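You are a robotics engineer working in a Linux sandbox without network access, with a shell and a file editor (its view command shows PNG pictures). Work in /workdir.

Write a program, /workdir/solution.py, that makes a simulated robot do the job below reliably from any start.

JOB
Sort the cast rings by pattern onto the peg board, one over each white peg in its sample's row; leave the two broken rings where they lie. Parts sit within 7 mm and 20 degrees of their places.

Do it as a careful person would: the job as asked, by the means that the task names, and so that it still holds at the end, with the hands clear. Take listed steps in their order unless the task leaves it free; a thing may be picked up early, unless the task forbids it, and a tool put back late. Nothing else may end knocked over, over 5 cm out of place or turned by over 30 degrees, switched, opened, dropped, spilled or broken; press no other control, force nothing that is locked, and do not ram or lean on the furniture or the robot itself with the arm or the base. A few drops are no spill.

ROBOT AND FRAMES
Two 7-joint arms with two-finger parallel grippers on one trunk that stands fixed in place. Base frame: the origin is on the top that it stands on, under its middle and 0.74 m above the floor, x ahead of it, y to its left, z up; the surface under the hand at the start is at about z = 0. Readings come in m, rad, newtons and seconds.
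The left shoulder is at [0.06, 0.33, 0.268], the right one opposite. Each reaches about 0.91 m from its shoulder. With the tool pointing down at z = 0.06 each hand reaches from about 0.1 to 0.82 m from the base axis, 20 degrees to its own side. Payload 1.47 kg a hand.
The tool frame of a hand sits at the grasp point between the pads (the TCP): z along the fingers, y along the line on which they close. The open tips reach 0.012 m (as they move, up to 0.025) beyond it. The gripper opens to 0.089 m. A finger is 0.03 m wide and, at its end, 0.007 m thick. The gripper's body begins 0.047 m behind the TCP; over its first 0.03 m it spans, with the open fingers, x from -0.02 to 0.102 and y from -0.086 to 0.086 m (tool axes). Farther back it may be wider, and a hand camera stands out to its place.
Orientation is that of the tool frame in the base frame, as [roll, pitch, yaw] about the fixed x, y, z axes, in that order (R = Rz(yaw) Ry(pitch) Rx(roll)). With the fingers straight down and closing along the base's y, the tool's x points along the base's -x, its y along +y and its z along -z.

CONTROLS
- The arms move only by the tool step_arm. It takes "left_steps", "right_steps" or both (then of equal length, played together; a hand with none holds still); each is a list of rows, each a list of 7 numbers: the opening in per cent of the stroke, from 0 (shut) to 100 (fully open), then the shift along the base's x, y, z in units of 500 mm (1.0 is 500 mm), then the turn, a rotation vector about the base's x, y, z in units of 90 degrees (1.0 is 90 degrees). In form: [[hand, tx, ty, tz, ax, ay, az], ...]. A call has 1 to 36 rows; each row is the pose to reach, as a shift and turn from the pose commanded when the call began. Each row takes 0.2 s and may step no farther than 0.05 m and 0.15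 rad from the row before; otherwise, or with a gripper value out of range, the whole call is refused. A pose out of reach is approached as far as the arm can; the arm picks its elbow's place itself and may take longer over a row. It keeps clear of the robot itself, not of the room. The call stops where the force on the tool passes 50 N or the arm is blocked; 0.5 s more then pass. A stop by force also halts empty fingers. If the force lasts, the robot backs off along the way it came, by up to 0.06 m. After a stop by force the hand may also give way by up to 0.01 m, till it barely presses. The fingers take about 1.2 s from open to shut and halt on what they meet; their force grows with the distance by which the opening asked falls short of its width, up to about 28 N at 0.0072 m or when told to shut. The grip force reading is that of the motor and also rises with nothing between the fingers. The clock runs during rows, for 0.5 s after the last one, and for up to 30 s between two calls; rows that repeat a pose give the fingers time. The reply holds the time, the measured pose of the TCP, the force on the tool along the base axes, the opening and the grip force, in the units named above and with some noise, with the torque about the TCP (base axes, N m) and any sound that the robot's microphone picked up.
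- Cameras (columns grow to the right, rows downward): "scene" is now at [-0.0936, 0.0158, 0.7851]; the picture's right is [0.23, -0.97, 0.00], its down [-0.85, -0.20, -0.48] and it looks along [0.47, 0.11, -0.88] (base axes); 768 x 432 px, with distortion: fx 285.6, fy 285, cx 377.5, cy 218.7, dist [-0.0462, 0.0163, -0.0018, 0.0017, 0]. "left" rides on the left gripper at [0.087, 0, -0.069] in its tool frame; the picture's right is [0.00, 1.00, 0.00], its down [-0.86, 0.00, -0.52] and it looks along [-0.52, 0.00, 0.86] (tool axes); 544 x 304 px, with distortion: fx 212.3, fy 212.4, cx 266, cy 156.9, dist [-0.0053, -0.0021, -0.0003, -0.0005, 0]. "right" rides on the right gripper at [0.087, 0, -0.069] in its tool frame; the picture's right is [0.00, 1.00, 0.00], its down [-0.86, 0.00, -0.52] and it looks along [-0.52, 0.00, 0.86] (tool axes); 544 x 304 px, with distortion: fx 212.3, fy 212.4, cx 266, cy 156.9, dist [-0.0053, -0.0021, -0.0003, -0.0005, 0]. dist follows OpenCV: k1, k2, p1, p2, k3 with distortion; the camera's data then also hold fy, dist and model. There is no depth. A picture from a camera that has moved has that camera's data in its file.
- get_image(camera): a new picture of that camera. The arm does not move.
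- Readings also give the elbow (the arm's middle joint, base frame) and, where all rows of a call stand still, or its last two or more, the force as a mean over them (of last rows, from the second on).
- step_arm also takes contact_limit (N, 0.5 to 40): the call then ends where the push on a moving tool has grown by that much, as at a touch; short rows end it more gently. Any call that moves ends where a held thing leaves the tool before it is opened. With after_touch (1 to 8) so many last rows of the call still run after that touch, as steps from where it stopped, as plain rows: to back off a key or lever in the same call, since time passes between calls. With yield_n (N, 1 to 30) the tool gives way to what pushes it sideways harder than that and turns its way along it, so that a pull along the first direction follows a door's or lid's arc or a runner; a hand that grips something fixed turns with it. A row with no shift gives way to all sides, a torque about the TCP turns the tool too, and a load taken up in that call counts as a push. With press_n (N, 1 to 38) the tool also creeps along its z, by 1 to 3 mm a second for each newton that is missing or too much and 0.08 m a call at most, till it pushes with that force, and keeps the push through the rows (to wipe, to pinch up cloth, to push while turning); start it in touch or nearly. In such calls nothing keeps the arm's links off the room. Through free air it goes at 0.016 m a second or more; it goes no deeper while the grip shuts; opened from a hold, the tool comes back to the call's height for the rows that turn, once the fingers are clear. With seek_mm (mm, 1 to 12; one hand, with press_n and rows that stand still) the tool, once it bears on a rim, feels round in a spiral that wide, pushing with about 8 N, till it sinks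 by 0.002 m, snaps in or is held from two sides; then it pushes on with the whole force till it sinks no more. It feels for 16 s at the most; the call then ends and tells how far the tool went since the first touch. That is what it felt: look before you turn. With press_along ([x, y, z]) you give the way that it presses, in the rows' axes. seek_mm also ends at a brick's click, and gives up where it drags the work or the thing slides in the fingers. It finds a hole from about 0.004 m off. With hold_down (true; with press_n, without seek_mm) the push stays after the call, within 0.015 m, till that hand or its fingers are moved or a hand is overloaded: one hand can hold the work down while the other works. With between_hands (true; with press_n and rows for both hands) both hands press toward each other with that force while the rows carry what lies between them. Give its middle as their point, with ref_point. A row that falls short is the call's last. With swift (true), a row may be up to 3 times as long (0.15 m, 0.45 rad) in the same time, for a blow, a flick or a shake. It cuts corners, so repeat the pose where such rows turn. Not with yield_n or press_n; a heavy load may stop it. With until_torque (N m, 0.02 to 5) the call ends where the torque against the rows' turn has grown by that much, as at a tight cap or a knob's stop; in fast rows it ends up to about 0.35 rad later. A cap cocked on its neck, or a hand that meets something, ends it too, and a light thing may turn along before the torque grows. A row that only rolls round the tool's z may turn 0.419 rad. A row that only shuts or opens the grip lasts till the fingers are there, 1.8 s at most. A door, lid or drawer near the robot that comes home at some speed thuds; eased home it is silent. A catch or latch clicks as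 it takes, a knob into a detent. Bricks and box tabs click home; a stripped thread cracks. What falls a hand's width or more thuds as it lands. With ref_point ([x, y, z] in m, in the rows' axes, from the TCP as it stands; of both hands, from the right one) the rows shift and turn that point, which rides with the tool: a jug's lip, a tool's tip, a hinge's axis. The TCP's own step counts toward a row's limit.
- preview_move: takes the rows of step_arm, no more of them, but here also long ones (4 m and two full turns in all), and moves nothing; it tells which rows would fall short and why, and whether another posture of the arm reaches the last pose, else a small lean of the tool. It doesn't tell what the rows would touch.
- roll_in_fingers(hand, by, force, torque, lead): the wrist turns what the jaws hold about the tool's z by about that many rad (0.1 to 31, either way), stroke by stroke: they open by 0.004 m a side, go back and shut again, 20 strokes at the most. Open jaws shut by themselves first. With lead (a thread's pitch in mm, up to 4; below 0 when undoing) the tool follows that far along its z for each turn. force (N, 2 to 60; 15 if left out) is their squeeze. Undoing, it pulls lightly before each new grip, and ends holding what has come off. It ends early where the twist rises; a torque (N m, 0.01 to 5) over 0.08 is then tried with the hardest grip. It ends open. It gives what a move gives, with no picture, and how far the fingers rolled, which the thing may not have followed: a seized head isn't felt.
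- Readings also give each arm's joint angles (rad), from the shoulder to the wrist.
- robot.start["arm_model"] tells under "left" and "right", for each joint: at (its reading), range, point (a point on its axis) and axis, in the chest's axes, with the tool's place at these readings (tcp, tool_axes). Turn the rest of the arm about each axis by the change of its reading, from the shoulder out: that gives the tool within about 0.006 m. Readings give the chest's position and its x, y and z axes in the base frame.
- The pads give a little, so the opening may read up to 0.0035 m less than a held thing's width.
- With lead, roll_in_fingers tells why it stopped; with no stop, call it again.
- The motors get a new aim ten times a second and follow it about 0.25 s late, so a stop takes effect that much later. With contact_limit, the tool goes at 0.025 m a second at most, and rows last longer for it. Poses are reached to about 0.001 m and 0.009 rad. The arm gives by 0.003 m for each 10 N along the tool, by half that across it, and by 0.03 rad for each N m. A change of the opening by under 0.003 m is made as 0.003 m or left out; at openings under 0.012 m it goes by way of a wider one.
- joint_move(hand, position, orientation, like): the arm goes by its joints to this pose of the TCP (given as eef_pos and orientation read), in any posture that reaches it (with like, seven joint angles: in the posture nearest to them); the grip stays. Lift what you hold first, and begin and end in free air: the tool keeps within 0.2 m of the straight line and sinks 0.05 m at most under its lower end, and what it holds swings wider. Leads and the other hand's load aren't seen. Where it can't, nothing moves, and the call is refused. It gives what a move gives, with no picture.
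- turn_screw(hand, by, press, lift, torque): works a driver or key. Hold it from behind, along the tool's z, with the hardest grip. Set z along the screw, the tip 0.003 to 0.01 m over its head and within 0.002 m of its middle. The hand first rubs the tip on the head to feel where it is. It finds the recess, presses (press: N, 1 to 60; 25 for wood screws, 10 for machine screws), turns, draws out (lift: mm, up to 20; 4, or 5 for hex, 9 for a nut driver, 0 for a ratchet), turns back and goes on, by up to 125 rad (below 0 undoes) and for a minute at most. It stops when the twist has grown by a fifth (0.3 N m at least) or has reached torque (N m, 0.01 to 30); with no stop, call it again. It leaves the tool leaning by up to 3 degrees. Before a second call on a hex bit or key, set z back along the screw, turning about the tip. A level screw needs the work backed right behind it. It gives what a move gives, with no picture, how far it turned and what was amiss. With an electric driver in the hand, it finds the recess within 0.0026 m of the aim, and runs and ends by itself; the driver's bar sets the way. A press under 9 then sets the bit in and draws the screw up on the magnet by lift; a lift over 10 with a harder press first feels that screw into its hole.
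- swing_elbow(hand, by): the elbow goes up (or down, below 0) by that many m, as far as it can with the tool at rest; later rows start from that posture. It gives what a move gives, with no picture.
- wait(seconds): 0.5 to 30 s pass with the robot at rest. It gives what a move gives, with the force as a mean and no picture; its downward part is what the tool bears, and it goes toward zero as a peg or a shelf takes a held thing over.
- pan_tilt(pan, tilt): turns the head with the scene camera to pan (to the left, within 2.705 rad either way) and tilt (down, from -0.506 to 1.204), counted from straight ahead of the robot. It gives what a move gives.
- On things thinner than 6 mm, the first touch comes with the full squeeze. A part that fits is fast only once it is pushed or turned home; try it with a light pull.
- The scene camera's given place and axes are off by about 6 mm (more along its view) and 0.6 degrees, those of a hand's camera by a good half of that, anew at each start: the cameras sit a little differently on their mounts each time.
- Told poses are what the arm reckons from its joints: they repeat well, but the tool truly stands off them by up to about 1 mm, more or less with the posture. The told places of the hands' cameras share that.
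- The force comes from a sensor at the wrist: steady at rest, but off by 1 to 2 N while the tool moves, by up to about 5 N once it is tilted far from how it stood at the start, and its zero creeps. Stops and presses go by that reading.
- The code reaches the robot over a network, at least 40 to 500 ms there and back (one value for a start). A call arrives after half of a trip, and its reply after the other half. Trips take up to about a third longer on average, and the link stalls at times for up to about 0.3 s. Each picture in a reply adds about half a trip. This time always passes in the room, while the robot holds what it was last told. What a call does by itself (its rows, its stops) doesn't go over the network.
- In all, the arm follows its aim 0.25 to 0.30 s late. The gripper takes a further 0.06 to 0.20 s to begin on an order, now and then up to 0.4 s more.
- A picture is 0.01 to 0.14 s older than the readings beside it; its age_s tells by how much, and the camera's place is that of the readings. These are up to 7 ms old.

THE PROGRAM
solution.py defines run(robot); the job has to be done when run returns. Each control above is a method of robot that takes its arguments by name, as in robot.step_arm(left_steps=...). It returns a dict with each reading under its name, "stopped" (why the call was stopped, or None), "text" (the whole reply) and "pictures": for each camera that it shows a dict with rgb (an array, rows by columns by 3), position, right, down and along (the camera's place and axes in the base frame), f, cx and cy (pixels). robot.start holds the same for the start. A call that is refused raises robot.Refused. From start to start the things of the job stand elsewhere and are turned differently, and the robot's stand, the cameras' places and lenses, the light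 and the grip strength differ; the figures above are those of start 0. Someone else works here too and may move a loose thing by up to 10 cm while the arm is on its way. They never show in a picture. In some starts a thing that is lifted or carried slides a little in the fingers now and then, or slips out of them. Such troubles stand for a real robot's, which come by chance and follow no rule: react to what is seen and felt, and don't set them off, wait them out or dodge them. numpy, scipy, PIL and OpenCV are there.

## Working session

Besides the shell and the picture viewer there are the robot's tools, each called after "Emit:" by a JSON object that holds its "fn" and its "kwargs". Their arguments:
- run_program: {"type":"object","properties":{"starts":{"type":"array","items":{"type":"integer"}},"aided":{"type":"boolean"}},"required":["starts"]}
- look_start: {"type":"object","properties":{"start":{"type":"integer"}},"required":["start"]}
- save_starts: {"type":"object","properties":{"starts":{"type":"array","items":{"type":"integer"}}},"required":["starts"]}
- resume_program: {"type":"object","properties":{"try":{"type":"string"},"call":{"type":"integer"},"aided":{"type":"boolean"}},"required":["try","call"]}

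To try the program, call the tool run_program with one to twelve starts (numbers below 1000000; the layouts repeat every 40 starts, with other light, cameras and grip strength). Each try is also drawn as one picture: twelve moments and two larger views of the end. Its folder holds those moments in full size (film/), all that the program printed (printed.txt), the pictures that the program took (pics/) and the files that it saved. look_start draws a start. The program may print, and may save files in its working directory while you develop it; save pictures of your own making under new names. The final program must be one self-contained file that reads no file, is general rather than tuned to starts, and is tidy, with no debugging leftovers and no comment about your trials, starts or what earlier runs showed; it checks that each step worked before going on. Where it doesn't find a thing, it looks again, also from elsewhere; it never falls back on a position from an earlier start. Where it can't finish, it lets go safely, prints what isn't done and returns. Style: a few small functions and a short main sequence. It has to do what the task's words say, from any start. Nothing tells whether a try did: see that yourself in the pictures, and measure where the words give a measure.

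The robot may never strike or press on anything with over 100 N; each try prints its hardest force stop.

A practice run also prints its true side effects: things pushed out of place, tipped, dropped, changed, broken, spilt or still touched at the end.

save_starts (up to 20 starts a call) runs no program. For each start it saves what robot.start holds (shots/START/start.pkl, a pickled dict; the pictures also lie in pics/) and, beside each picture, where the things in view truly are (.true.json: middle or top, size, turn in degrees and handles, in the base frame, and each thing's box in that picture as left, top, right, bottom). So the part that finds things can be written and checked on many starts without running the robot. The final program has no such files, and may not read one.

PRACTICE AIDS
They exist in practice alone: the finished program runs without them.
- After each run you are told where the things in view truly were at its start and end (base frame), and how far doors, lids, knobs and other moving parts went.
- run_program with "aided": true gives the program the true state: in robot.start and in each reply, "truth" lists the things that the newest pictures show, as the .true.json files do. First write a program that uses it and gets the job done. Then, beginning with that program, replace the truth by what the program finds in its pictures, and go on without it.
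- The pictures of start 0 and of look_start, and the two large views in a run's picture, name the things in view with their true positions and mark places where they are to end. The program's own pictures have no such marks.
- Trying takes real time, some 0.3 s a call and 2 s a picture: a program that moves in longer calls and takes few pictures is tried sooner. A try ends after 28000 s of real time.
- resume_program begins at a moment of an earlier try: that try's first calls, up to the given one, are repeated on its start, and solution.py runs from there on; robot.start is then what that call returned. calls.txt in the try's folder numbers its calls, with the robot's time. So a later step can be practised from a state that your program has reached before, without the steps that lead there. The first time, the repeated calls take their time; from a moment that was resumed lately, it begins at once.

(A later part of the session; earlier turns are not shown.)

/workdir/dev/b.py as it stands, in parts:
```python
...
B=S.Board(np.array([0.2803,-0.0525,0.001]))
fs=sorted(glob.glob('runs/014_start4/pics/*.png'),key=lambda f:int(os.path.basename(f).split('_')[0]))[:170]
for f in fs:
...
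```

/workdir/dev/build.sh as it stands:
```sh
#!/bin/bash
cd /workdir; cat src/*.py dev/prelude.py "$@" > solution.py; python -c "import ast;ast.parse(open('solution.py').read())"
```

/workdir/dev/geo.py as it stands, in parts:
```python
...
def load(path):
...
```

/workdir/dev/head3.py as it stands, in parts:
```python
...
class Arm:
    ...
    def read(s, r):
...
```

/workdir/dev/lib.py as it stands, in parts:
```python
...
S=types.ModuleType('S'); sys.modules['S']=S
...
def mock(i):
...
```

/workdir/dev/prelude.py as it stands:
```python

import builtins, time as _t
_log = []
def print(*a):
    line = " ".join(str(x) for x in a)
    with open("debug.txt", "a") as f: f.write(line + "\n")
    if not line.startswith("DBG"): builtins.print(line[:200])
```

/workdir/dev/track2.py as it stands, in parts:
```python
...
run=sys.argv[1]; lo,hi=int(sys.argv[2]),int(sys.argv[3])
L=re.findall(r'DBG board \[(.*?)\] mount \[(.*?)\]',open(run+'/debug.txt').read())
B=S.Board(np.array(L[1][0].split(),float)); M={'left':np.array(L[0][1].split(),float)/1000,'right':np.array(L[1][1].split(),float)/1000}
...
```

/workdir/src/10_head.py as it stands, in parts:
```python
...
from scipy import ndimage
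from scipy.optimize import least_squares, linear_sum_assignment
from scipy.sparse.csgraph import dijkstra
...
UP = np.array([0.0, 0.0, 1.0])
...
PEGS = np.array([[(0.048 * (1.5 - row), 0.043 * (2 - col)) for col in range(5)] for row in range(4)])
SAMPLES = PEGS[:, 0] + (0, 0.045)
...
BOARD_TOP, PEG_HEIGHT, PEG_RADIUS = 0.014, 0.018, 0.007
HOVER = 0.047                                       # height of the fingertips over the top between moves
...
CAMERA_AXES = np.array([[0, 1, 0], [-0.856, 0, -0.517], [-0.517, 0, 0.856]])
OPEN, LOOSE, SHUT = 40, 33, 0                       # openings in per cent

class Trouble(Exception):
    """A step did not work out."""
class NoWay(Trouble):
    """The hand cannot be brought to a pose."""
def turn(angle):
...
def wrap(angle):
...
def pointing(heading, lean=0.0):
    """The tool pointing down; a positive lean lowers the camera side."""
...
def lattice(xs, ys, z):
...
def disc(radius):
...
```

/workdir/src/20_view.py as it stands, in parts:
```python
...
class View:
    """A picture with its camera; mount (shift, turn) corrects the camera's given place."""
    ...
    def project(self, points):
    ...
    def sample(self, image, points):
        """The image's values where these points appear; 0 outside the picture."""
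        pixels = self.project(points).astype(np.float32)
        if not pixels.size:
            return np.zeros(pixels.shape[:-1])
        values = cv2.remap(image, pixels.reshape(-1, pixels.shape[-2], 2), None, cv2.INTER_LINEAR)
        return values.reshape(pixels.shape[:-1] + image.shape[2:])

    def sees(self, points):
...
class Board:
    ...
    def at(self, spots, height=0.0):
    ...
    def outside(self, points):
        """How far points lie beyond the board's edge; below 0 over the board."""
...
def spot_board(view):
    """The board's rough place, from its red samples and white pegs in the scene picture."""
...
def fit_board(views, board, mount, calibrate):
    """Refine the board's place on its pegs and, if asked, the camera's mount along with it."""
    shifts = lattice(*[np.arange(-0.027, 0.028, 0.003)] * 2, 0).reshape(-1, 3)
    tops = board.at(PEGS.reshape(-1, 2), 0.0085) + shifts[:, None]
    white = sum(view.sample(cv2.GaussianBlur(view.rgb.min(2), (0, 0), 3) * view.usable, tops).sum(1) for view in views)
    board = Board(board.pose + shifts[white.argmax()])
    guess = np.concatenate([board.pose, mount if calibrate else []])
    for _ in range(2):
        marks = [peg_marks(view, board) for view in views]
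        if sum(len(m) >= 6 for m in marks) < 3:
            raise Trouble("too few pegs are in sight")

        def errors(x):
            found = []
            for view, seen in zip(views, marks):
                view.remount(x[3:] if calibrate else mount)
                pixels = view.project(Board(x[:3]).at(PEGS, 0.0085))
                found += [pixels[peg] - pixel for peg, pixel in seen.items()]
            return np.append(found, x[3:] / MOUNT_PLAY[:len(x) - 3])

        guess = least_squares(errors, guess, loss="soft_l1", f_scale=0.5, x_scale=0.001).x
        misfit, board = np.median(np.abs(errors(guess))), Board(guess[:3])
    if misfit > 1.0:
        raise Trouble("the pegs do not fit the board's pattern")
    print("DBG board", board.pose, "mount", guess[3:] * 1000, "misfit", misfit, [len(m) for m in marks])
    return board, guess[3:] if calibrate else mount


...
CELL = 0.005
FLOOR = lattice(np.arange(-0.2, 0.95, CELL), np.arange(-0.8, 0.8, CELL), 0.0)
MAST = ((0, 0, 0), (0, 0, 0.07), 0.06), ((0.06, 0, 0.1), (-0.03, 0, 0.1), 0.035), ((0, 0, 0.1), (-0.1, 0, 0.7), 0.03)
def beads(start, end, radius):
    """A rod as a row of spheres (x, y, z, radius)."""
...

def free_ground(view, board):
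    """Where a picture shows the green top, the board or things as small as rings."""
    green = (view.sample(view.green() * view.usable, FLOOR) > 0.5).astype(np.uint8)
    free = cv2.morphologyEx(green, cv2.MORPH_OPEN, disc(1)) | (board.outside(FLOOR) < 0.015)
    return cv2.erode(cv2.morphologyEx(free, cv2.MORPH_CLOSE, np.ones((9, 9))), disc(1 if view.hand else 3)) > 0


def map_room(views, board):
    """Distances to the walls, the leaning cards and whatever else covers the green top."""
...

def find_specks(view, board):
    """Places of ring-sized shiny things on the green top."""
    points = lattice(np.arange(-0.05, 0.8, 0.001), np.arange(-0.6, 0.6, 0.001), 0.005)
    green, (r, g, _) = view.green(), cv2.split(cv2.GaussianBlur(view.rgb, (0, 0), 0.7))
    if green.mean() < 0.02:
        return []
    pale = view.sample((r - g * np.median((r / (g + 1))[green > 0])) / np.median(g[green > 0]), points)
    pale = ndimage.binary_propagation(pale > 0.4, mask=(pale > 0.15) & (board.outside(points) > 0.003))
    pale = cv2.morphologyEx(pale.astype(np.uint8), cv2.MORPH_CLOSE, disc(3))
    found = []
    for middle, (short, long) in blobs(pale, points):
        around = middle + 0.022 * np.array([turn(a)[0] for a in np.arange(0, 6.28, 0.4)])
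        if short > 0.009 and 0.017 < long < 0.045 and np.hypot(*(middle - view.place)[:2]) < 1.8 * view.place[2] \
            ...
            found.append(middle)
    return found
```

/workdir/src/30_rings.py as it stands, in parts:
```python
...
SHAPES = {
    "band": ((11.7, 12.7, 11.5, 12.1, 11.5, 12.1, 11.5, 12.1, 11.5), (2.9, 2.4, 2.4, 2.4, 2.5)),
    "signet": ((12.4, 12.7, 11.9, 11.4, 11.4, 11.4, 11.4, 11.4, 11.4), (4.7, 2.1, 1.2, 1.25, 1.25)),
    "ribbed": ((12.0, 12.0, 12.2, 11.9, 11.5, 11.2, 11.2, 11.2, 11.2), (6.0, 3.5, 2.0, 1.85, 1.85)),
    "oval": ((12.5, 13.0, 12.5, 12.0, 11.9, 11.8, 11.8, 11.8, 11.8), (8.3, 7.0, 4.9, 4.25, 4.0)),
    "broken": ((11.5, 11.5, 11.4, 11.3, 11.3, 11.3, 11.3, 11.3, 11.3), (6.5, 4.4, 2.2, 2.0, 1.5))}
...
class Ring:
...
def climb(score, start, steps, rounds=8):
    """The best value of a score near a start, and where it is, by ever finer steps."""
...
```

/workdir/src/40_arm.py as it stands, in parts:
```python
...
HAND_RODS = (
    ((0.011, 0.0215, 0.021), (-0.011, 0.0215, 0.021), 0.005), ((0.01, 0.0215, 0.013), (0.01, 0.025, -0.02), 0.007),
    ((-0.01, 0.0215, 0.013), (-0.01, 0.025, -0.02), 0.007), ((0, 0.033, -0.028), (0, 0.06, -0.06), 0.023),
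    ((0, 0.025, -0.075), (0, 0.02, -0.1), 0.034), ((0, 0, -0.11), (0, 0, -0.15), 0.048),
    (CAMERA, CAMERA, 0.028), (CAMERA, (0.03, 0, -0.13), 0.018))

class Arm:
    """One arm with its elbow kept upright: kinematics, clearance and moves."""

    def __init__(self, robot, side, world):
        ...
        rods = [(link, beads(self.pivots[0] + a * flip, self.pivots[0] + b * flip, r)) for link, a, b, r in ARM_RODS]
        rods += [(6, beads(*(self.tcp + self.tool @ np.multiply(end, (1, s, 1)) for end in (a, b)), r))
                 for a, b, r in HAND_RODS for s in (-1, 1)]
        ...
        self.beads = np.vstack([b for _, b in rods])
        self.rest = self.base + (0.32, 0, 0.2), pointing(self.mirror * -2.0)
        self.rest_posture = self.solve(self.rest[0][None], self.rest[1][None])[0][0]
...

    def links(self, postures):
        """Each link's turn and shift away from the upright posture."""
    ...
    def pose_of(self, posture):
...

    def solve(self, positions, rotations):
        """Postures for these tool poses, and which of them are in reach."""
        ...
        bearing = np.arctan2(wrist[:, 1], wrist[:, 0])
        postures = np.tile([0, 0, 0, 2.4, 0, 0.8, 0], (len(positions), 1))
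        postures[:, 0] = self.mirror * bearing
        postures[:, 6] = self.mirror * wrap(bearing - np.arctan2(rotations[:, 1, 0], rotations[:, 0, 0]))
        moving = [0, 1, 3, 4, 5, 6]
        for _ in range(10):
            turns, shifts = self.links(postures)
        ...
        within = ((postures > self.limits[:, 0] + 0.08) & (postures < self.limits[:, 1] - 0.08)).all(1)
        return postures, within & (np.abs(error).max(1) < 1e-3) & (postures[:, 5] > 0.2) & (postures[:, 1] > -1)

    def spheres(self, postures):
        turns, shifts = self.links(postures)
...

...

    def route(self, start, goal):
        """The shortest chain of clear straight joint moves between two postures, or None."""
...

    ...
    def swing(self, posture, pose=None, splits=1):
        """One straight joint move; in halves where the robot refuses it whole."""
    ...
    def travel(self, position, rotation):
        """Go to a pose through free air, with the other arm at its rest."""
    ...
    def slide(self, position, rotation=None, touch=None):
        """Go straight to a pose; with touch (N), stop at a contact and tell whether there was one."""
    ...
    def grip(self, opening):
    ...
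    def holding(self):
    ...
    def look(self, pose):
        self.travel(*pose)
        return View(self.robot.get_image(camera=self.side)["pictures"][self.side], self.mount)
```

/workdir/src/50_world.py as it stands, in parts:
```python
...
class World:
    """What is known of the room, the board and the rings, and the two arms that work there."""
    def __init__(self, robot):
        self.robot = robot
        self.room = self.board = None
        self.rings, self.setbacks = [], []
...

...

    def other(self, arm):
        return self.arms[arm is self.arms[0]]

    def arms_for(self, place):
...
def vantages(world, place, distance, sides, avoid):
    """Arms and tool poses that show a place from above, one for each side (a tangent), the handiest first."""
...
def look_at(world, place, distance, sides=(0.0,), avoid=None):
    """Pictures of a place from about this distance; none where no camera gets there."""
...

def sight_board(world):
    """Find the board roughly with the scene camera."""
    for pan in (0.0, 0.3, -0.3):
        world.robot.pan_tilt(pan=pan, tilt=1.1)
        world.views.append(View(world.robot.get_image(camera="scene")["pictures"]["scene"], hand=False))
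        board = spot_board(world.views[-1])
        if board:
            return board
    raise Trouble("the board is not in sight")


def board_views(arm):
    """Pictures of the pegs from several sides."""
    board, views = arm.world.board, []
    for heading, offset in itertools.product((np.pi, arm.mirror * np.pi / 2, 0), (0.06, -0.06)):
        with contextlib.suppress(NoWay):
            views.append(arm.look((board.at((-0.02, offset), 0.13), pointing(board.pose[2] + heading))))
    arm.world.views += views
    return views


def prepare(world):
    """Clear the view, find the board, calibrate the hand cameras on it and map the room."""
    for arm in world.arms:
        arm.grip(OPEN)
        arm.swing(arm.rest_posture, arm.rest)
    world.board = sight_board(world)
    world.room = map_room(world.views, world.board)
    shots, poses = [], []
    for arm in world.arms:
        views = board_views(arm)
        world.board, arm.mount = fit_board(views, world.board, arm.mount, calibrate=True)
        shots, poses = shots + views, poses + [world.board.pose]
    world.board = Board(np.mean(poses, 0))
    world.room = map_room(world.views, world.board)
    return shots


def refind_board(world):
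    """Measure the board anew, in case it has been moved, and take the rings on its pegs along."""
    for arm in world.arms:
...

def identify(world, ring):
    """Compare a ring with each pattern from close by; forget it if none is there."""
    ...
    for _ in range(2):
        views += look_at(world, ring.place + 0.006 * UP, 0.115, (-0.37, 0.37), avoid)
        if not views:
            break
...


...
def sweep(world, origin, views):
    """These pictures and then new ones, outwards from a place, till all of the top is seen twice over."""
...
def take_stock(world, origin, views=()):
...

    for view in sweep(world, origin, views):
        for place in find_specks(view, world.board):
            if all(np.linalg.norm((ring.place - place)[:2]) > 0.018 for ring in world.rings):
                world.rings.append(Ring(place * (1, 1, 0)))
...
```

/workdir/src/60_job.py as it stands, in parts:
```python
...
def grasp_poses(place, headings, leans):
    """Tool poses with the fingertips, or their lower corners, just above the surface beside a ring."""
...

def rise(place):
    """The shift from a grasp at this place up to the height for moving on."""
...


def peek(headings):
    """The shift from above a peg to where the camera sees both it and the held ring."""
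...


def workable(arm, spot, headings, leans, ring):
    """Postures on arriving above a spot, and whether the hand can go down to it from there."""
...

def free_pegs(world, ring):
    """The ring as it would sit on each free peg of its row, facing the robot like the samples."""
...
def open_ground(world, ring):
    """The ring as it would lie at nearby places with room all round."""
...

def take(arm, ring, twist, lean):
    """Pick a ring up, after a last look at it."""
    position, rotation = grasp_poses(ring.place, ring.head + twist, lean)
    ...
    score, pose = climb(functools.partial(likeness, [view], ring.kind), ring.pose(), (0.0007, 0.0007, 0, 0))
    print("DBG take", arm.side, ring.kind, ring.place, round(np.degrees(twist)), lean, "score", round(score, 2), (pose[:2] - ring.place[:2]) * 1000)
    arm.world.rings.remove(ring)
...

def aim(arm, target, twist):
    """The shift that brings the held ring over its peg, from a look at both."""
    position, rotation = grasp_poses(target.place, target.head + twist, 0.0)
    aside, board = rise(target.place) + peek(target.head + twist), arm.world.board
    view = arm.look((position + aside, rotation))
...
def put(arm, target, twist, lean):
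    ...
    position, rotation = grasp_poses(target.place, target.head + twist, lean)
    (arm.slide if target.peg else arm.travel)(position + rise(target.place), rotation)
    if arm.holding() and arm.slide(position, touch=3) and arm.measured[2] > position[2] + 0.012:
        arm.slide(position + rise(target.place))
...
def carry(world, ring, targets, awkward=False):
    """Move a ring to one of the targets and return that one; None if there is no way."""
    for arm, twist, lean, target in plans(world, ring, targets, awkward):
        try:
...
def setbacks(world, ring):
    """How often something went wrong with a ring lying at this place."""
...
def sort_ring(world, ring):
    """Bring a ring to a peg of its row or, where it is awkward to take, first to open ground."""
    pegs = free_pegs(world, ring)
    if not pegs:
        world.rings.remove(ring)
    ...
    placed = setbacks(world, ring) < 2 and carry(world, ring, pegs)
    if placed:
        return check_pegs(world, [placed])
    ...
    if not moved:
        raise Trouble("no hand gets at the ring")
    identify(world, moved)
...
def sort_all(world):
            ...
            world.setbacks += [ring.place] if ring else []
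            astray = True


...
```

View /tmp/m.png

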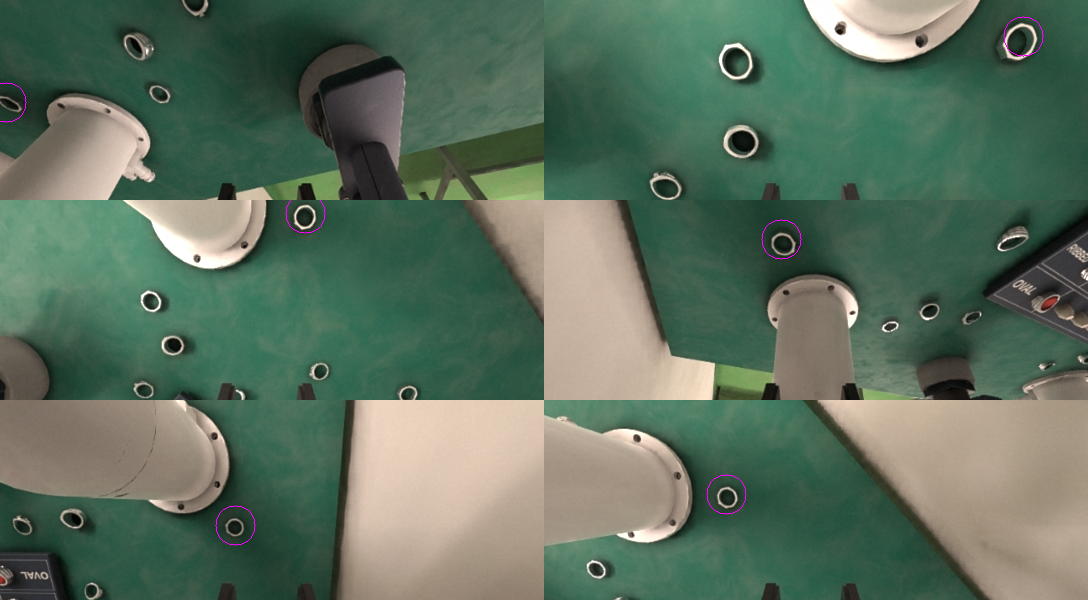

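```bash
cd /workdir; python - <<'E'
def sub(f,a,b):
    s=open(f).read(); assert s.count(a)==1,(f,a,s.count(a)); open(f,'w').write(s.replace(a,b))
def between(f,a,b,new):
    s=open(f).read(); i=s.index(a); j=s.index(b,i) if b else len(s); open(f,'w').write(s[:i]+new+s[j:])
sub('src/10_head.py','OPEN, LOOSE, SHUT = 40, 33, 0                       #','WIDE, OPEN, LOOSE, SHUT = 100, 40, 33, 0            #')
V='src/20_view.py'
sub(V,'    if misfit > 1.0:','    if misfit > (1.0 if calibrate else 2.0):')
between(V,'def free_ground(','def find_specks(','''class Room:
    """The walls, the leaning cards and whatever else covers the green top, first from the scene camera."""

    def __init__(self, views, board):
        self.free, self.seen = board.outside(FLOOR) < 0.02, np.zeros(FLOOR.shape[:2], bool)
        self.cards = np.zeros((0, 3), int)
        for view in views:
            self.add(view)
        parts, _ = ndimage.label(~self.ground() & (FLOOR[..., 0] > board.pose[0]))
        cards = parts == parts[-1, FLOOR.shape[1] // 2]
        height = cards * np.minimum(0.01 + np.cumsum(cards, 0) * CELL * np.sqrt(3), 0.27)
        self.cards = np.argwhere(LEVELS < height[..., None])
        self.measure()

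    def add(self, view):
        """Whatever lies in front of the green top is free, as is ground with only small things on it."""
        green = view.green() * view.usable
        free = cv2.morphologyEx((view.sample(green, FLOOR) > 0.5).astype(np.uint8), cv2.MORPH_OPEN, disc(1))
        free = cv2.morphologyEx(free, cv2.MORPH_CLOSE, np.ones((9, 9)))
        self.free |= cv2.erode(free, disc(1 if view.hand else 3)) > 0
        self.seen |= view.sees(FLOOR)
        behind = view.sample(cv2.erode(green, disc(4)), (self.cards * CELL + FLOOR[0, 0])[:, None])
        self.cards = self.cards[behind[:, 0] < 0.99]

    def ground(self):
        return ndimage.binary_closing(self.free, np.ones((7, 7)))

    def measure(self):
        free, x, y = self.ground(), FLOOR[..., 0], FLOOR[..., 1]
        back, left = x[free.sum(1) >= 6, 0].max(), y[0, free[x[:, 0] > 0.1].sum(0) >= 6].max()
        solid = (~free & self.seen & (x > 0.2))[..., None] & (LEVELS < 0.055)
        solid[tuple(self.cards.T)] = True
        solid[(x > back) | (y > left)] = True
        print("DBG walls", round(back, 3), round(left, 3), len(self.cards))
        self.distances = ndimage.distance_transform_edt(~solid, CELL).astype(np.float32) - CELL / 2

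    def gaps(self, points):
        cells = np.moveaxis((points - FLOOR[0, 0]) / CELL, -1, 0)
        return ndimage.map_coordinates(self.distances, cells, order=1, mode="nearest")


''')
sub(V,"MAST = ","LEVELS = np.arange(0, 0.4, CELL)\nMAST = ")
sub(V,'''        pixels = self.project(points).astype(np.float32)
        if not pixels.size:
            return np.zeros(pixels.shape[:-1])
        values = cv2.remap(image, pixels.reshape(-1, pixels.shape[-2], 2), None, cv2.INTER_LINEAR)
        return values.reshape(pixels.shape[:-1] + image.shape[2:])
''','''        pixels = self.project(points).astype(np.float32).reshape(-1, 2)
        padded = np.pad(pixels, ((0, 1024 - len(pixels) % 1024), (0, 0))).reshape(-1, 1024, 2)
        values = cv2.remap(image, padded, None, cv2.INTER_LINEAR).reshape(-1, *image.shape[2:])
        return values[:len(pixels)].reshape(points.shape[:-1] + image.shape[2:])
''')
sub(V,'''        behind = view.sample(cv2.erode(green, disc(4)), (self.cards * CELL + FLOOR[0, 0])[:, None])
        self.cards = self.cards[behind[:, 0] < 0.99]
''','''        self.cards = self.cards[view.sample(cv2.erode(green, disc(4)), self.cards * CELL + FLOOR[0, 0]) < 0.99]
''')
A='src/40_arm.py'
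sub(A,'''class Arm:
''','''def hand_beads(opening):
    """Spheres that wrap the hand, in tool axes."""
    half = np.vstack([beads(*rod) for rod in HAND_RODS])
    half[:, 1:3] += np.outer(np.clip(half[:, 2] / 0.04 + 1.5, 0, 1), (0.0265, -0.012)) * (opening == WIDE)
    return np.vstack([half, half * (1, -1, 1, 1)])


class Arm:
''')
between(A,"        rods += [(6, beads","        self.rest = ",'''        self.bead_link = np.concatenate([[link] * len(b) for link, b in rods] + [[6] * len(hand_beads(OPEN))])
        self.beads = {opening: np.vstack([b for _, b in rods] + [hand_beads(opening) @ block_diag(self.tool.T, 1) + (*self.tcp, 0)])
                      for opening in (OPEN, WIDE)}
''')
sub('src/10_head.py','from scipy.optimize','from scipy.linalg import block_diag\nfrom scipy.optimize')
sub(A," & (postures[:, 1] > -1)","")
between(A,"    def spheres(self","    def route(",'''    def spheres(self, postures, opening=OPEN):
        """The middles, in each posture, and the radii of the spheres that wrap the arm."""
        turns, shifts = (m[:, self.bead_link] for m in self.links(postures))
        return np.einsum("nbij,bj->nbi", turns, self.beads[opening][:, :3]) + shifts, self.beads[opening][:, 3]

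    def clearance(self, postures, ring=None, opening=OPEN):
        """The least gap, in each posture, to the room, the robot itself and the rings."""
        middles, radii = self.spheres(postures, opening)
        outer, inner = self.bead_link >= 5, self.bead_link <= 1
        gaps = self.world.gaps(middles[:, ~inner], self, ring) - radii[~inner]
        walls = self.world.room.gaps(middles[:, inner]) - radii[inner]
        own = np.linalg.norm(middles[:, outer, None] - middles[:, None, inner], axis=3) - radii[outer, None] - radii[inner]
        return np.min([gaps.min(1), walls.min(1), own.min((1, 2)) - 0.015], 0)

    def feasible(self, positions, rotations, ring=None, opening=OPEN):
        postures, good = self.solve(positions, rotations)
        if good.any():
            good[good] = self.clearance(postures[good], ring, opening) > 0
        return postures, good

''')
W='src/50_world.py'
between(W,"        self.room = self.board = None","    def other(",'''        self.room = self.board = self.scene_error = None
        self.rings, self.setbacks = [], []
        self.arms = [Arm(robot, side, self) for side in ("left", "right")]

    def gaps(self, points, arm, ring=None):
        """Distance from each point to all but this arm: at work on a ring, or else well above rings and pegs."""
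        low, high = (0, BOARD_TOP) if ring else (0.02, BOARD_TOP + PEG_HEIGHT + 0.005)
        beside = self.board.outside(points) - (0.002 if ring else 0.008)
        gaps = np.min([self.room.gaps(points), points[..., 2] - low, np.maximum(beside, points[..., 2] - high)], 0)
        other = self.other(arm)
        middles, radii = other.spheres(other.rest_posture[None])
        spheres = [np.column_stack([middles[0], radii + 0.02])] + [beads(*rod) for rod in MAST]
        spheres += [np.linspace((*a.base[:2], 0.05, 0.086), (*a.base[:2], 0.2, 0.086), 7) for a in self.arms]
        if ring:
            spheres += [(*peg, PEG_RADIUS + 0.001) for peg in self.board.at(np.vstack([*PEGS, SAMPLES]), 0.011)]
            spheres += [(*near.place + 0.007 * UP, 0.0135) for near in self.rings if near is not ring]
        spheres = np.vstack(spheres)
        return np.minimum(gaps, (cdist(points.reshape(-1, 3), spheres[:, :3]) - spheres[:, 3]).min(1).reshape(gaps.shape))

''')
between(W,"def sight_board(","def identify(",'''def sight_board(world):
    """With the arms at rest, find the board roughly; also gives the scene picture."""
    for pan in (0.0, 0.3, -0.3):
        world.robot.pan_tilt(pan=pan, tilt=1.1)
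        view = View(world.robot.get_image(camera="scene")["pictures"]["scene"], hand=False)
        board = spot_board(view)
        if board:
            return board, view
    raise Trouble("the board is not in sight")


def board_views(arm):
    """Pictures of the pegs from several sides."""
    board, views = arm.world.board, []
    for heading, offset in itertools.product((np.pi, arm.mirror * np.pi / 2, 0), (0.06, -0.06)):
        with contextlib.suppress(NoWay):
            views.append(arm.look((board.at((-0.02, offset), 0.13), pointing(board.pose[2] + heading))))
    return views


def prepare(world):
    """Clear the view, find the board, map the room and calibrate the hand cameras on the pegs."""
    for arm in world.arms:
        arm.grip(OPEN)
        arm.swing(arm.rest_posture, arm.rest)
    rough, scene = sight_board(world)
    world.board = rough
    world.room = Room([View(world.robot.start["pictures"]["scene"], hand=False), scene], rough)
    shots, poses = [], []
    for arm in world.arms:
        views = board_views(arm)
        world.board, arm.mount = fit_board(views, world.board, arm.mount, calibrate=True)
        shots, poses = shots + views, poses + [world.board.pose]
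    world.board = Board(np.mean(poses, 0))
    world.scene_error = rough.pose - world.board.pose
    print("DBG scene error", world.scene_error)
    return shots


def refind_board(world):
    """Measure the board anew, in case it has been moved, and take the rings on its pegs along."""
    for arm in world.arms:
        arm.travel(*arm.rest)
    world.board = Board(sight_board(world)[0].pose - world.scene_error)
    print("DBG scene board", world.board.pose)
    arm = world.arms_for(world.board.at((0, 0)))[0]
    views = board_views(arm)
    with contextlib.suppress(Trouble):
        world.board = fit_board(views, world.board, arm.mount, calibrate=False)[0]
    for ring in world.rings:
        if ring.peg:
            ring.place, ring.head = world.board.at(PEGS[ring.peg]), world.board.pose[2] + np.pi
    return views


''')
sub(W,'''        views += look_at(world, ring.place + 0.006 * UP, 0.115, (-0.37, 0.37), avoid)
''','''        close_up = functools.partial(look_at, world, ring.place + 0.006 * UP, 0.115, avoid=avoid)
        views += close_up((-0.37, 0.37)) or close_up((0.0,)) or close_up((0.6,)) or close_up((-0.6,))
''')
sub(W,'''            world.views += views
''','')
sub(W,'''            world.room = map_room(world.views, world.board)
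        for ring in sorted''','''            world.room.measure()
        for ring in sorted''')
sub(W,'''    for view in sweep(world, origin, views):
''','''    for view in sweep(world, origin, views):
        world.room.add(view)
''')
R='src/30_rings.py'
open(R,'a').write('''def loop_share(view, places, kind):
    """What share of a circle round each place on the board shows a bright rim."""
    angles = np.linspace(0, 2 * np.pi, 24, endpoint=False)
    circles = turn(angles)[:, None, :, 0] * np.arange(0.01, 0.0126, 0.0005)[:, None]
    shades = view.sample(view.red, places[:, None, None] + circles + 0.002 * SHAPES[kind][1][2] * UP).max(2)
    dark, light = np.percentile(view.sample(view.red, places[:, None, None] + lattice(*[np.arange(-0.02, 0.021, 0.002)] * 2, 0)), (30, 97), (1, 2))
    return (shades > (dark + 0.3 * (light - dark))[:, None]).mean(1)


''')
J='src/60_job.py'
between(J,"def rise(","def peek(",'''def rise(place, rotations):
    """The shift from a grasp at this place back to the height for moving on; slanted if the hand leans."""
    return max(HOVER - place[2], 0.03) * (UP - rotations[..., 2] * (1.6, 1.6, 0))


''')
between(J,"def workable(","def free_pegs(",'''def workable(arm, spot, headings, leans, ring, opening=OPEN):
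    """Postures on arriving above a spot, and whether the hand can go down to it from there."""
    positions, rotations = grasp_poses(spot.place, headings, leans)
    back = rise(spot.place, rotations)
    postures, good = arm.feasible(positions + back, rotations)
    if spot.peg and spot is not ring:
        postures, clear = arm.feasible(positions + back + peek(headings), rotations)
        good &= clear
    for part in (0, 0.3):
        good &= arm.feasible(positions + 0.002 * UP + part * back, rotations, ring, opening)[1]
    return postures, good


def plans(world, ring, targets, awkward):
    """Ways (arm, turn from the head, lean, opening, target) to carry a ring to a target, the easiest first."""
    twists = np.radians(np.arange(0, 360, 7.5 if awkward else 15))
    twists, leans = (a.ravel() for a in np.meshgrid(twists, (0, 0.2, -0.2, 0.4, -0.4, 0.55, -0.55) if awkward else 0.0))
    askew = np.abs(np.sin(4 * twists)) + np.abs(np.sin(twists)) / 4 if ring.kind == "band" else 2 * np.abs(np.sin(twists))
    costs = askew + 4 * np.abs(leans)
    for opening, arm in itertools.product((OPEN, WIDE) if awkward else (OPEN,), world.arms_for(ring.place)):
        above, good = workable(arm, ring, ring.head + twists, leans, ring, opening)
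        ways = [way for way in np.argsort(costs) if good[way] and (awkward or askew[way] < 0.6)][:8]
        found = []
        for target in targets if ways else []:
            over, good = workable(arm, target, target.head + twists[ways], leans[ways], ring)
            efforts = costs[ways] + 0.1 * np.abs(over - above[ways]).max(1) + 3 * np.linalg.norm(target.place - ring.place)
            found += [(efforts[i], ways[i], over[i], target) for i in np.flatnonzero(good)]
        for _, way, end, target in sorted(found, key=lambda plan: plan[0])[:5]:
            if arm.route(above[way], end):
                yield arm, twists[way], leans[way], opening, target


''')
between(J,"def take(","def aim(",'''def take(arm, ring, twist, lean, opening):
    """Pick a ring up, after a last look at it."""
    position, rotation = grasp_poses(ring.place, ring.head + twist, lean)
    back = rise(ring.place, rotation)
    view = arm.look((position + back, rotation))
    score, pose = climb(functools.partial(likeness, [view], ring.kind), ring.pose(), (0.0007, 0.0007, 0, 0))
    print("DBG take", arm.side, ring.kind, ring.place, round(np.degrees(twist)), lean, opening, "score", round(score, 2), (pose[:2] - ring.place[:2]) * 1000)
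    arm.world.rings.remove(ring)
    if score < 0.55:
        raise Trouble("the ring is no longer where it was")
    position += pose[:3] - ring.place
    if opening != arm.opening:
        arm.grip(opening)
    arm.slide(position + 0.4 * back)
    if arm.slide(position, touch=3) and arm.measured[2] > position[2] + 0.002:
        raise Trouble("something is under the fingers")
    arm.grip(SHUT)
    if not arm.holding():
        raise Trouble(f"the fingers missed the ring {arm.width}")
    arm.slide(position + back)
    if not arm.holding():
        raise Trouble("the ring slipped out")


''')
sub(J,"rise(target.place) + peek(","rise(target.place, rotation) + peek(")
s=open(J).read().replace("rise(target.place)","back"); open(J,'w').write(s)
sub(J,"    (arm.slide if target.peg","    back = rise(target.place, rotation)\n    (arm.slide if target.peg")
sub(J,"position[2] + 0.012","position[2] + 0.014")
sub(J,"for arm, twist, lean, target in plans","for arm, twist, lean, opening, target in plans")
sub(J,"take(arm, ring, twist, lean)\n","take(arm, ring, twist, lean, opening)\n")
between(J,"    pegs = free_pegs(world, ring)\n","    if placed:",'''    placed = setbacks(world, ring) < 2 and carry(world, ring, free_pegs(world, ring))
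''')
sub(J,'raise Trouble("no hand gets at the ring")','raise NoWay("no hand gets at the ring")')
sub(J,"            astray = True\n","            astray = not ring or ring not in world.rings or not isinstance(trouble, NoWay)\n")
E
cat > dev/sim.py <<'E'
# kinematic stand-in for planner tests
from lib import *
import re
from scipy.spatial.transform import Rotation
class Bot:
    Refused=KeyError
    def __init__(s,i): s.start=mock(i).start; s.n=0; s.dist=0
    def reply(s,a,q):
        p,R=a.pose_of(q)
        return {f'{a.side}_eef_pos':p,f'{a.side}_joint angles':q,f'{a.side}_grip_width':0.022,f'{a.side}_orientation':Rotation.from_matrix(R).as_euler('xyz'),'stopped':None}
    def joint_move(s,hand,position,like,orientation):
        a=s.w.arms[hand=='right']; s.n+=1; s.dist+=np.abs(a.posture-like).max()
        return s.reply(a,np.array(like))
def pics(run): return sorted(glob.glob(run+'/pics/*.png'),key=lambda f:int(os.path.basename(f).split('_')[0]))
def world(i,run=None,n=22):
    b=Bot(i%40); w=S.World(b); b.w=w
    th={tuple(t['centre']):t for f in glob.glob(f'/workdir/shots/{i%40}/pics/*.true.json') for t in json.load(open(f))['things']}
    w.rings=[S.Ring(np.array([*c[:2],0]),np.radians(t['yaw']),t['name'].split()[1]) for c,t in th.items()]
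    if run:
        log=open(run+'/debug.txt').read(); fs=pics(run)
        w.board=S.Board(np.array(re.search(r'DBG board \[(.*?)\]',log).group(1).split(),float))
        w.room=S.Room([S.View(load(f),hand=False) for f in fs if 'scene' in f][:2],w.board)
        for f in fs[4:n]: w.room.add(S.View(load(f)))
        w.room.measure()
        for m in re.finditer(r'DBG identify \[.*?\] (\w+) (0\.[789]\d?) .*\[(.*?)\]',log[:log.index('DBG take')]):
            p=np.array(m.group(3).split(),float)
            if all(np.linalg.norm(r.place-p[:3])>0.015 for r in w.rings): w.rings.append(S.Ring(p[:3],p[3],m.group(1)))
    else:
        v=S.View(b.start['pictures']['scene'],hand=False); w.board=S.spot_board(v); w.room=S.Room([v],w.board)
    for a in w.arms:
        a.swing(a.rest_posture,a.rest)
    return w
E
cat > dev/a.py <<'E'
from sim import *
extra={4:[(0.142,0.398,-81,'band')]}
for a in sys.argv[1:]:
  st=int(a.split('start')[-1]); w=world(st,'runs/'+a if 'start' in a else None); print('==',a,len(w.rings))
  w.rings+=[S.Ring(np.array([x,y,0]),np.radians(h),k) for x,y,h,k in extra.get(st,[])]
  todo=[r for r in w.rings if r.kind!='broken']
  for rnd in range(2):
   for ring in list(todo):
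    t=time.time(); tag='direct'
    def first(targets,awk):
        for pl in S.plans(w,ring,targets,awk):
            arm,tw,lean,op,tg=pl
            p,R=S.grasp_poses(ring.place,ring.head+tw,lean); q=arm.solve((p+S.rise(ring.place,R))[None],R[None])[0][0]
            if arm.route(arm.rest_posture,q): return pl
    plan=first(S.free_pegs(w,ring),False)
    if plan is None: plan=first(S.open_ground(w,ring),True); tag='reloc'
    v=[next(S.vantages(w,ring.place+(0,0,0.006),0.115,s,None),None) is not None for s in ((-0.37,0.37),)]
    if not v[0]: v+=[next(S.vantages(w,ring.place+(0,0,0.006),0.115,(s,),None),None) is not None for s in (0,0.6,-0.6)]
    if plan is None:
        if rnd: print('NONE',ring.kind,ring.place,v)
        continue
    arm,tw,lean,op,tg=plan; todo.remove(ring); w.rings.remove(ring)
    if tag=='reloc' and (abs(lean)>0.3 or op>40) or not v[0]: print(rnd,tag,ring.kind,ring.place,arm.side,round(np.degrees(tw)),lean,op,tg.peg or tg.place,v,round(time.time()-t,1))
E
(python dev/a.py 014_start0 014_start3 014_start4 > /tmp/a1.txt 2>&1 &  python dev/a.py 014_start1 014_start6 014_start7 > /tmp/a2.txt 2>&1; wait; cat /tmp/a1.txt /tmp/a2.txt)
```

```text
DBG walls 0.715 0.53 1200842
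DBG walls 0.715 0.53 1197886
== 014_start0 22
0 reloc band [0.152 0.359 0.   ] left 98 0.55 100 [0.3  0.36 0.  ] [False, False, True, True] 2.0
0 reloc band [0.215 0.33  0.   ] left 0 0.4 40 [0.3  0.36 0.  ] [True] 6.7
DBG walls 0.665 0.47 1385846
DBG walls 0.685 0.47 1380520
== 014_start3 22
0 reloc ribbed [ 0.151 -0.285  0.   ] right 188 0.55 40 [ 0.3  -0.36  0.  ] [True] 1.5
0 reloc oval [ 0.228 -0.306  0.   ] right 180 0.4 40 [ 0.3  -0.36  0.  ] [True] 6.6
DBG walls 0.625 0.515 1543418
DBG walls 0.625 0.515 1540371
== 014_start4 21
0 reloc band [0.078 0.207 0.   ] left 128 0.55 40 [0.27 0.21 0.  ] [True] 1.6
0 reloc signet [ 0.154 -0.311  0.   ] right 60 0.55 100 [ 0.36 -0.3   0.  ] [False, False, True, True] 2.0
0 reloc ribbed [ 0.101 -0.195  0.   ] right 165 -0.55 40 [ 0.3  -0.21  0.  ] [True] 1.8
0 reloc oval [ 0.154 -0.217  0.   ] right 180 0.4 40 [ 0.12 -0.09  0.  ] [True] 1.2
0 reloc oval [0.132 0.185 0.   ] left 15 0.4 40 [0.27 0.21 0.  ] [True] 1.0
NONE band [0.142 0.398 0.   ] [False, True, True, True]
DBG walls 0.715 0.52 1216502
DBG walls 0.73 0.52 1212970
== 014_start1 22
0 reloc band [0.17  0.376 0.   ] left 232 0.55 40 [0.3  0.36 0.  ] [True] 1.3
0 reloc signet [ 0.581 -0.234  0.   ] right 315 0.4 40 [ 0.48 -0.27  0.  ] [True] 1.8
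DBG walls 0.65 0.465 1415816
DBG walls 0.675 0.465 1410024
== 014_start6 22
0 reloc band [0.042 0.168 0.   ] left 180 0.55 40 [0.12 0.06 0.  ] [False, True, True, True] 5.1
0 reloc band [0.085 0.114 0.   ] left 315 0.55 40 [0.12 0.06 0.  ] [True] 1.6
0 reloc signet [ 0.204 -0.402  0.   ] right 180 -0.4 40 [ 0.3  -0.36  0.  ] [True] 1.4
0 reloc oval [ 0.134 -0.225  0.   ] right 180 0.55 40 [ 0.18 -0.12  0.  ] [True] 1.4
0 reloc ribbed [ 0.146 -0.386  0.   ] right 120 0.55 40 [ 0.3  -0.36  0.  ] [False, True, True, True] 1.5
NONE band [0.532 0.194 0.   ] [True]
DBG walls 0.685 0.485 1357064
DBG walls 0.685 0.485 1353025
== 014_start7 22
0 reloc band [0.165 0.166 0.   ] left 180 0.4 40 [0.18 0.12 0.  ] [True] 1.6
0 reloc band [0.14  0.217 0.   ] left 225 0.55 40 [0.18 0.12 0.  ] [True] 1.6
0 reloc band [0.527 0.157 0.   ] left 180 0.55 100 [0.48 0.18 0.  ] [True] 2.2
0 reloc ribbed [ 0.172 -0.335  0.   ] right 180 0.55 40 [ 0.3  -0.36  0.  ] [True] 1.8
0 reloc oval [ 0.178 -0.235  0.   ] right 180 0.4 40 [ 0.18 -0.12  0.  ] [True] 1.7
```

```bash
cd /workdir; cat > dev/b.py <<'E'
from sim import *
for run,st,pl in (('runs/014_start4',4,(0.142,0.398)),('runs/014_start6',6,(0.532,0.194))):
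  w=world(st,run,n=60); ring=S.Ring(np.array([*pl,0]),0.,'band'); w.rings=[ring]
  for arm in w.arms:
   for op in (40,100):
    H,L=(a.ravel() for a in np.meshgrid(np.radians(np.arange(0,360,7.5)),(0,0.2,-0.2,0.4,-0.4,0.55,-0.55,-0.8)))
    P,R=S.grasp_poses(ring.place,H,L); back=S.rise(ring.place,R)
    q,g=arm.solve(P+0.002*S.UP,R); q2,g2=arm.solve(P+back,R)
    c=arm.clearance(q,ring,op); c2=arm.clearance(q2)
    m=np.where(g&g2,np.minimum(c,c2),-1)
    for i in np.argsort(-m)[:3]:
        if m[i]<-0.02: continue
        out=[]
        for qq,rg,o in ((q[i],ring,op),(q2[i],None,40)):
            mid,rad=arm.spheres(qq[None],o); gp=w.gaps(mid,arm,rg)[0]-rad; gp[arm.bead_link<=1]=(w.room.gaps(mid)[0]-rad)[arm.bead_link<=1]; k=gp.argmin()
            out.append(f'{gp[k]:.3f} link{arm.bead_link[k]} {mid[0,k]} r{rad[k]:.3f}')
        print(arm.side,op,round(np.degrees(H[i])),L[i],round(m[i],3),out)
E
python dev/b.py
```

```text
DBG walls 0.625 0.515 1543418
DBG walls 0.625 0.52 1536667
left 40 15 0.55 -0.003 ['-0.003 link6 [0.131 0.373 0.02 ] r0.005', '0.004 link4 [0.228 0.469 0.331] r0.050']
left 40 7 0.55 -0.005 ['-0.005 link6 [0.127 0.374 0.02 ] r0.005', '0.018 link4 [0.236 0.454 0.331] r0.050']
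left 40 0 0.55 -0.006 ['-0.006 link6 [0.13  0.377 0.026] r0.007', '0.023 link6 [0.164 0.377 0.065] r0.005']
left 100 15 0.55 -0.003 ['-0.003 link6 [0.144 0.349 0.03 ] r0.005', '0.004 link4 [0.228 0.469 0.331] r0.050']
left 100 7 0.55 -0.009 ['-0.009 link6 [0.137 0.349 0.03 ] r0.005', '0.018 link4 [0.236 0.454 0.331] r0.050']
left 100 22 0.55 -0.01 ['-0.002 link6 [0.246 0.441 0.046] r0.028', '-0.010 link4 [0.218 0.483 0.33 ] r0.050']
DBG walls 0.65 0.465 1415816
DBG walls 0.675 0.465 1404635
left 40 90 0.55 0.004 ['0.004 link6 [0.554 0.195 0.009] r0.005', '0.018 link2 [0.197 0.39  0.532] r0.060']
left 40 82 0.55 0.004 ['0.004 link6 [0.553 0.192 0.009] r0.005', '0.016 link3 [0.306 0.392 0.531] r0.060']
left 40 98 0.55 0.004 ['0.004 link6 [0.553 0.198 0.009] r0.005', '0.020 link2 [0.185 0.388 0.538] r0.060']
left 100 90 0.55 0.011 ['0.011 link6 [0.58  0.183 0.03 ] r0.005', '0.018 link2 [0.197 0.39  0.532] r0.060']
left 100 98 0.55 0.009 ['0.009 link6 [0.486 0.177 0.03 ] r0.005', '0.020 link2 [0.185 0.388 0.538] r0.060']
left 100 82 0.55 0.005 ['0.005 link6 [0.578 0.177 0.03 ] r0.005', '0.016 link3 [0.306 0.392 0.531] r0.060']
```

```bash
cd /workdir; python - <<'E'
def sub(f,a,b):
    s=open(f).read(); assert s.count(a)==1,(f,a,s.count(a)); open(f,'w').write(s.replace(a,b))
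V='src/20_view.py'
sub(V,'''        self.cards = np.argwhere(LEVELS < height[..., None])
        self.measure()
''','''        self.cards = np.argwhere(LEVELS < (height * (FLOOR[..., 0] < board.pose[0] + 0.4))[..., None])
        for view in views:
            self.add(view)
        self.measure()
''')
sub(V,'''        self.cards = self.cards[view.sample(cv2.erode(green, disc(4)), self.cards * CELL + FLOOR[0, 0]) < 0.99]
''','''        top = cv2.erode(ndimage.binary_fill_holes(green).astype(np.float32), disc(4), borderValue=0)
        self.cards = self.cards[view.sample(top, self.cards * CELL + FLOOR[0, 0]) < 0.99]
''')
E
cat > dev/b.py <<'E'
from sim import *
import inspect
src=''.join(open(f).read() for f in sorted(glob.glob('/workdir/src/40*.py')))
a=src.index('    def solve('); b=src.index('    def spheres(')
import textwrap
code=textwrap.dedent(src[a:b]).replace('def solve(self, positions, rotations)','def solve2(self, positions, rotations, j3, j5)')
code=code.replace('[0, 0, 0, 2.4, 0, 0.8, 0]','[0, 0, j3, 2.4, j5, -0.6 if j5 else 0.8, 0]').replace('self.mirror * bearing','self.mirror * bearing - j3').replace('    moving =','    postures[:,6]=wrap(postures[:,6]+j5)\n    moving =').replace('(postures[:, 5] > 0.2)','(abs(postures[:, 5]) > 0.15)').replace('range(10)','range(16)')
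exec(code,S.__dict__)
w=world(4,'runs/014_start4',n=60); arm=w.arms[0]
H,L=(a.ravel() for a in np.meshgrid(np.radians(np.arange(0,360,7.5)),(0,0.2,-0.2,0.3,0.4,-0.4,0.55,-0.55,-0.8,-1.0)))
for be,r in ((20,0.09),(40,0.09),(40,0.107),(55,0.1),(55,0.12),(70,0.11),(70,0.13)):
  ring=S.Ring(arm.base+r*S.turn(np.radians(be))[:,0],0.,'band'); w.rings=[ring]; out=[]
  for j3,j5 in ((0,0),(0.6,0),(-0.6,0),(1.2,0),(-1.2,0),(0.5,2.8),(0.5,-2.8),(-0.5,2.8),(-0.5,-2.8)):
    best=(-1,)
    P,R=S.grasp_poses(ring.place,H,L); back=S.rise(ring.place,R)
    q,g=S.solve2(arm,P+0.002*S.UP,R,j3,j5); q2,g2=S.solve2(arm,P+back,R,j3,j5); g&=g2
    for op in (40,100):
        if not g.any(): continue
        m=np.minimum(arm.clearance(q[g],ring,op),arm.clearance(q2[g])); i=m.argmax()
        best=max(best,(round(float(m[i])*1000),op,round(np.degrees(H[g][i])),float(L[g][i]))) if best[0]!=-1 or len(best)>1 else (round(float(m[i])*1000),op,round(np.degrees(H[g][i])),float(L[g][i]))
    out.append(f'{best}'.replace(' ',''))
  print(be,r,*out)
E
python dev/b.py
```

```text
DBG walls 0.625 0.515 634215
DBG walls 0.625 0.52 629865
20 0.09 (1,100,22,0.55) (1,100,22,0.55) (-2,100,22,0.55) (-24,40,142,-0.8) (2,100,195,-1.0) (-18,100,172,-1.0) (-47,100,248,-0.2) (-38,40,322,0.4) (2,100,188,-1.0)
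40 0.09 (-27,100,38,0.55) (-15,100,30,0.55) (-19,40,172,-1.0) (-24,40,158,-0.8) (-6,100,195,-1.0) (-20,40,165,-1.0) (-52,100,270,-0.2) (-43,40,158,-0.4) (-57,100,210,-0.8)
40 0.107 (-3,100,15,0.55) (-2,100,22,0.55) (-4,40,165,-1.0) (-8,40,165,-0.8) (-4,40,165,-1.0) (-8,40,165,-0.8) (-45,100,38,0.0) (-22,40,352,0.3) (-57,100,120,0.3)
55 0.1 (-26,100,22,0.55) (-15,40,172,-0.8) (-10,40,180,-1.0) (-15,40,180,-0.8) (-10,40,180,-1.0) (-21,40,165,-0.8) (-53,100,53,0.0) (-34,40,0,0.3) (-57,100,315,-0.4)
55 0.12 (-1,40,0,0.55) (0,40,172,-0.8) (-7,40,0,0.55) (0,40,172,-0.8) (-13,40,150,-1.0) (-12,40,158,-0.8) (-37,100,278,0.0) (-17,40,165,-0.55) (-55,100,165,0.4)
70 0.11 (-29,40,165,-0.8) (-12,40,180,-0.8) (-6,40,180,-1.0) (-8,40,188,-0.8) (-6,40,180,-1.0) (-29,40,165,-0.8) (-50,100,292,0.0) (-26,40,15,0.3) (-53,100,345,-0.8)
70 0.13 (-5,40,172,-0.8) (-5,40,172,-0.8) (-12,100,172,-1.0) (-9,40,172,-0.8) (-12,100,172,-1.0) (-23,40,0,0.3) (-52,100,172,0.2) (-14,100,180,-0.55) (-46,100,0,-0.8)
```

```bash
cd /workdir; cat > dev/exp.py <<'E'

import re
def run(robot):
    np.set_printoptions(precision=3, suppress=True, linewidth=200)
    world = World(robot)
    for arm in world.arms:
        arm.grip(OPEN)
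        arm.swing(arm.rest_posture, arm.rest)
    arm = world.arms[0]
    bearing = 0.1
    out = turn(bearing)[:, 0]
    def row(p, R, op=OPEN):
        return [op, *((p - arm.position) / 0.5), *(Rotation.from_matrix(R @ arm.rotation.T).as_rotvec() / (np.pi / 2))]
    far, R = arm.base + 0.32 * out + 0.2 * UP, pointing(bearing)
    arm.swing(arm.solve(far[None], R[None])[0][0], (far, R))
    for op in (40, 70, 100):
        arm.grip(op)
        for dz in (0, 0.01, 0.02, 0.047):
            res = []
            for dh in (0, -0.2, -0.4, -0.7, -1.0):
                p, R = grasp_poses(arm.base + 0.06 * out, bearing + dh, 0.55)
                p = p + dz * UP
                rep = robot.preview_move(left_steps=np.array([row(p + 0.2 * out + 0.05 * UP, R, op), row(p + 0.1 * out, R, op), row(p, R, op)]).tolist())
                m = re.search(r"\(row (\d): (.*?); short by ([\d.]+) m and ([\d.]+)", rep["text"])
                rs = np.arange(0.06, 0.14, 0.001)
                hb = hand_beads(WIDE if op > 40 else OPEN)
                pts = (p + (rs - 0.06)[:, None] * out)[:, None] + hb[:, :3] @ R.T
                axis = arm.base + np.clip(pts[..., 2:], 0.05, 0.2) * UP
                mine = rs[np.argmax((np.linalg.norm(pts - axis, axis=2) - hb[:, 3]).min(1) > 0.086)]
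                res.append((f"{m.group(2)[:7] if 'joint' in m.group(2) else ''}{60 + float(m.group(3)) * 1000:.0f}" if m else rep["text"][:10]) + f"/{mine * 1000:.0f}")
            builtins.print(op, dz, " ".join(res))
E
dev/build.sh dev/exp.py
```

```text
(no output)
```

Emit:
{"fn": "run_program", "kwargs": {"starts": [0]}}

```text
start 0: the program ran to its end; ended at 31 s after 68 calls; force stops 0; side effects: none; picture: runs/017_start0/film.png
truly, at the start (base frame, m): cast band ring middle [0.292, 0.382, 0.003], turned -49.0 degrees; cast band ring middle [0.152, 0.359, 0.003], turned -86.0 degrees; cast band ring middle [0.215, 0.33, 0.003], turned 28.0 degrees; cast band ring middle [0.434, 0.254, 0.003], turned -1.0 degrees; cast band ring middle [0.534, 0.321, 0.003], turned -108.0 degrees; cast signet ring middle [0.174, 0.155, 0.003], turned 176.0 degrees; cast signet ring middle [0.545, -0.298, 0.003], turned 77.0 degrees; cast signet ring middle [0.397, -0.319, 0.003], turned -20.0 degrees; cast signet ring middle [0.53, -0.235, 0.003], turned -71.0 degrees; cast signet ring middle [0.233, 0.133, 0.003], turned -127.0 degrees; cast ribbed ring middle [0.339, 0.193, 0.004], turned -3.0 degrees; cast ribbed ring middle [0.41, -0.21, 0.004], turned 139.0 degrees; cast ribbed ring middle [0.484, 0.178, 0.004], turned -123.0 degrees; cast ribbed ring middle [0.192, -0.222, 0.004], turned 167.0 degrees; cast ribbed ring middle [0.44, -0.265, 0.004], turned -50.0 degrees; cast oval ring middle [0.264, -0.21, 0.006], turned -136.0 degrees
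truly, at the end (base frame, m): cast band ring middle [0.292, 0.382, 0.003], turned -49.0 degrees; cast band ring middle [0.152, 0.359, 0.003], turned -86.0 degrees; cast band ring middle [0.215, 0.33, 0.003], turned 28.0 degrees; cast band ring middle [0.434, 0.254, 0.003], turned -1.0 degrees; cast band ring middle [0.534, 0.321, 0.003], turned -108.0 degrees; cast signet ring middle [0.174, 0.155, 0.003], turned 176.0 degrees; cast signet ring middle [0.545, -0.298, 0.003], turned 77.0 degrees; cast signet ring middle [0.397, -0.319, 0.003], turned -20.0 degrees; cast signet ring middle [0.53, -0.235, 0.003], turned -71.0 degrees; cast signet ring middle [0.233, 0.133, 0.003], turned -127.0 degrees; cast ribbed ring middle [0.339, 0.193, 0.004], turned -3.0 degrees; cast ribbed ring middle [0.41, -0.21, 0.004], turned 139.0 degrees; cast ribbed ring middle [0.484, 0.178, 0.004], turned -123.0 degrees; cast ribbed ring middle [0.192, -0.222, 0.004], turned 167.0 degrees; cast ribbed ring middle [0.44, -0.265, 0.004], turned -50.0 degrees; cast oval ring middle [0.264, -0.21, 0.006], turned -136.0 degrees
40 0 96/100 99/105 104/109 110/113 113/124
40 0.01 102/104 105/108 110/112 116/116 117/124
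40 0.02 106/106 110/110 114/114 118/118 118/124
40 0.047 106/106 110/111 114/115 118/119 118/124
70 0 91/86 98/97 104/108 116/123 123/134
70 0.01 98/88 105/99 111/111 123/125 127/136
70 0.02 99/89 107/100 114/111 124/126 128/136
70 0.047 99/89 107/100 114/111 124/126 128/136
100 0 82/86 93/97 104/108 121/123 134/134
100 0.01 85/88 98/99 109/111 125/125 135/136
100 0.02 85/89 97/100 109/111 125/126 135/136
100 0.047 85/89 97/100 109/111 125/126 135/136
```

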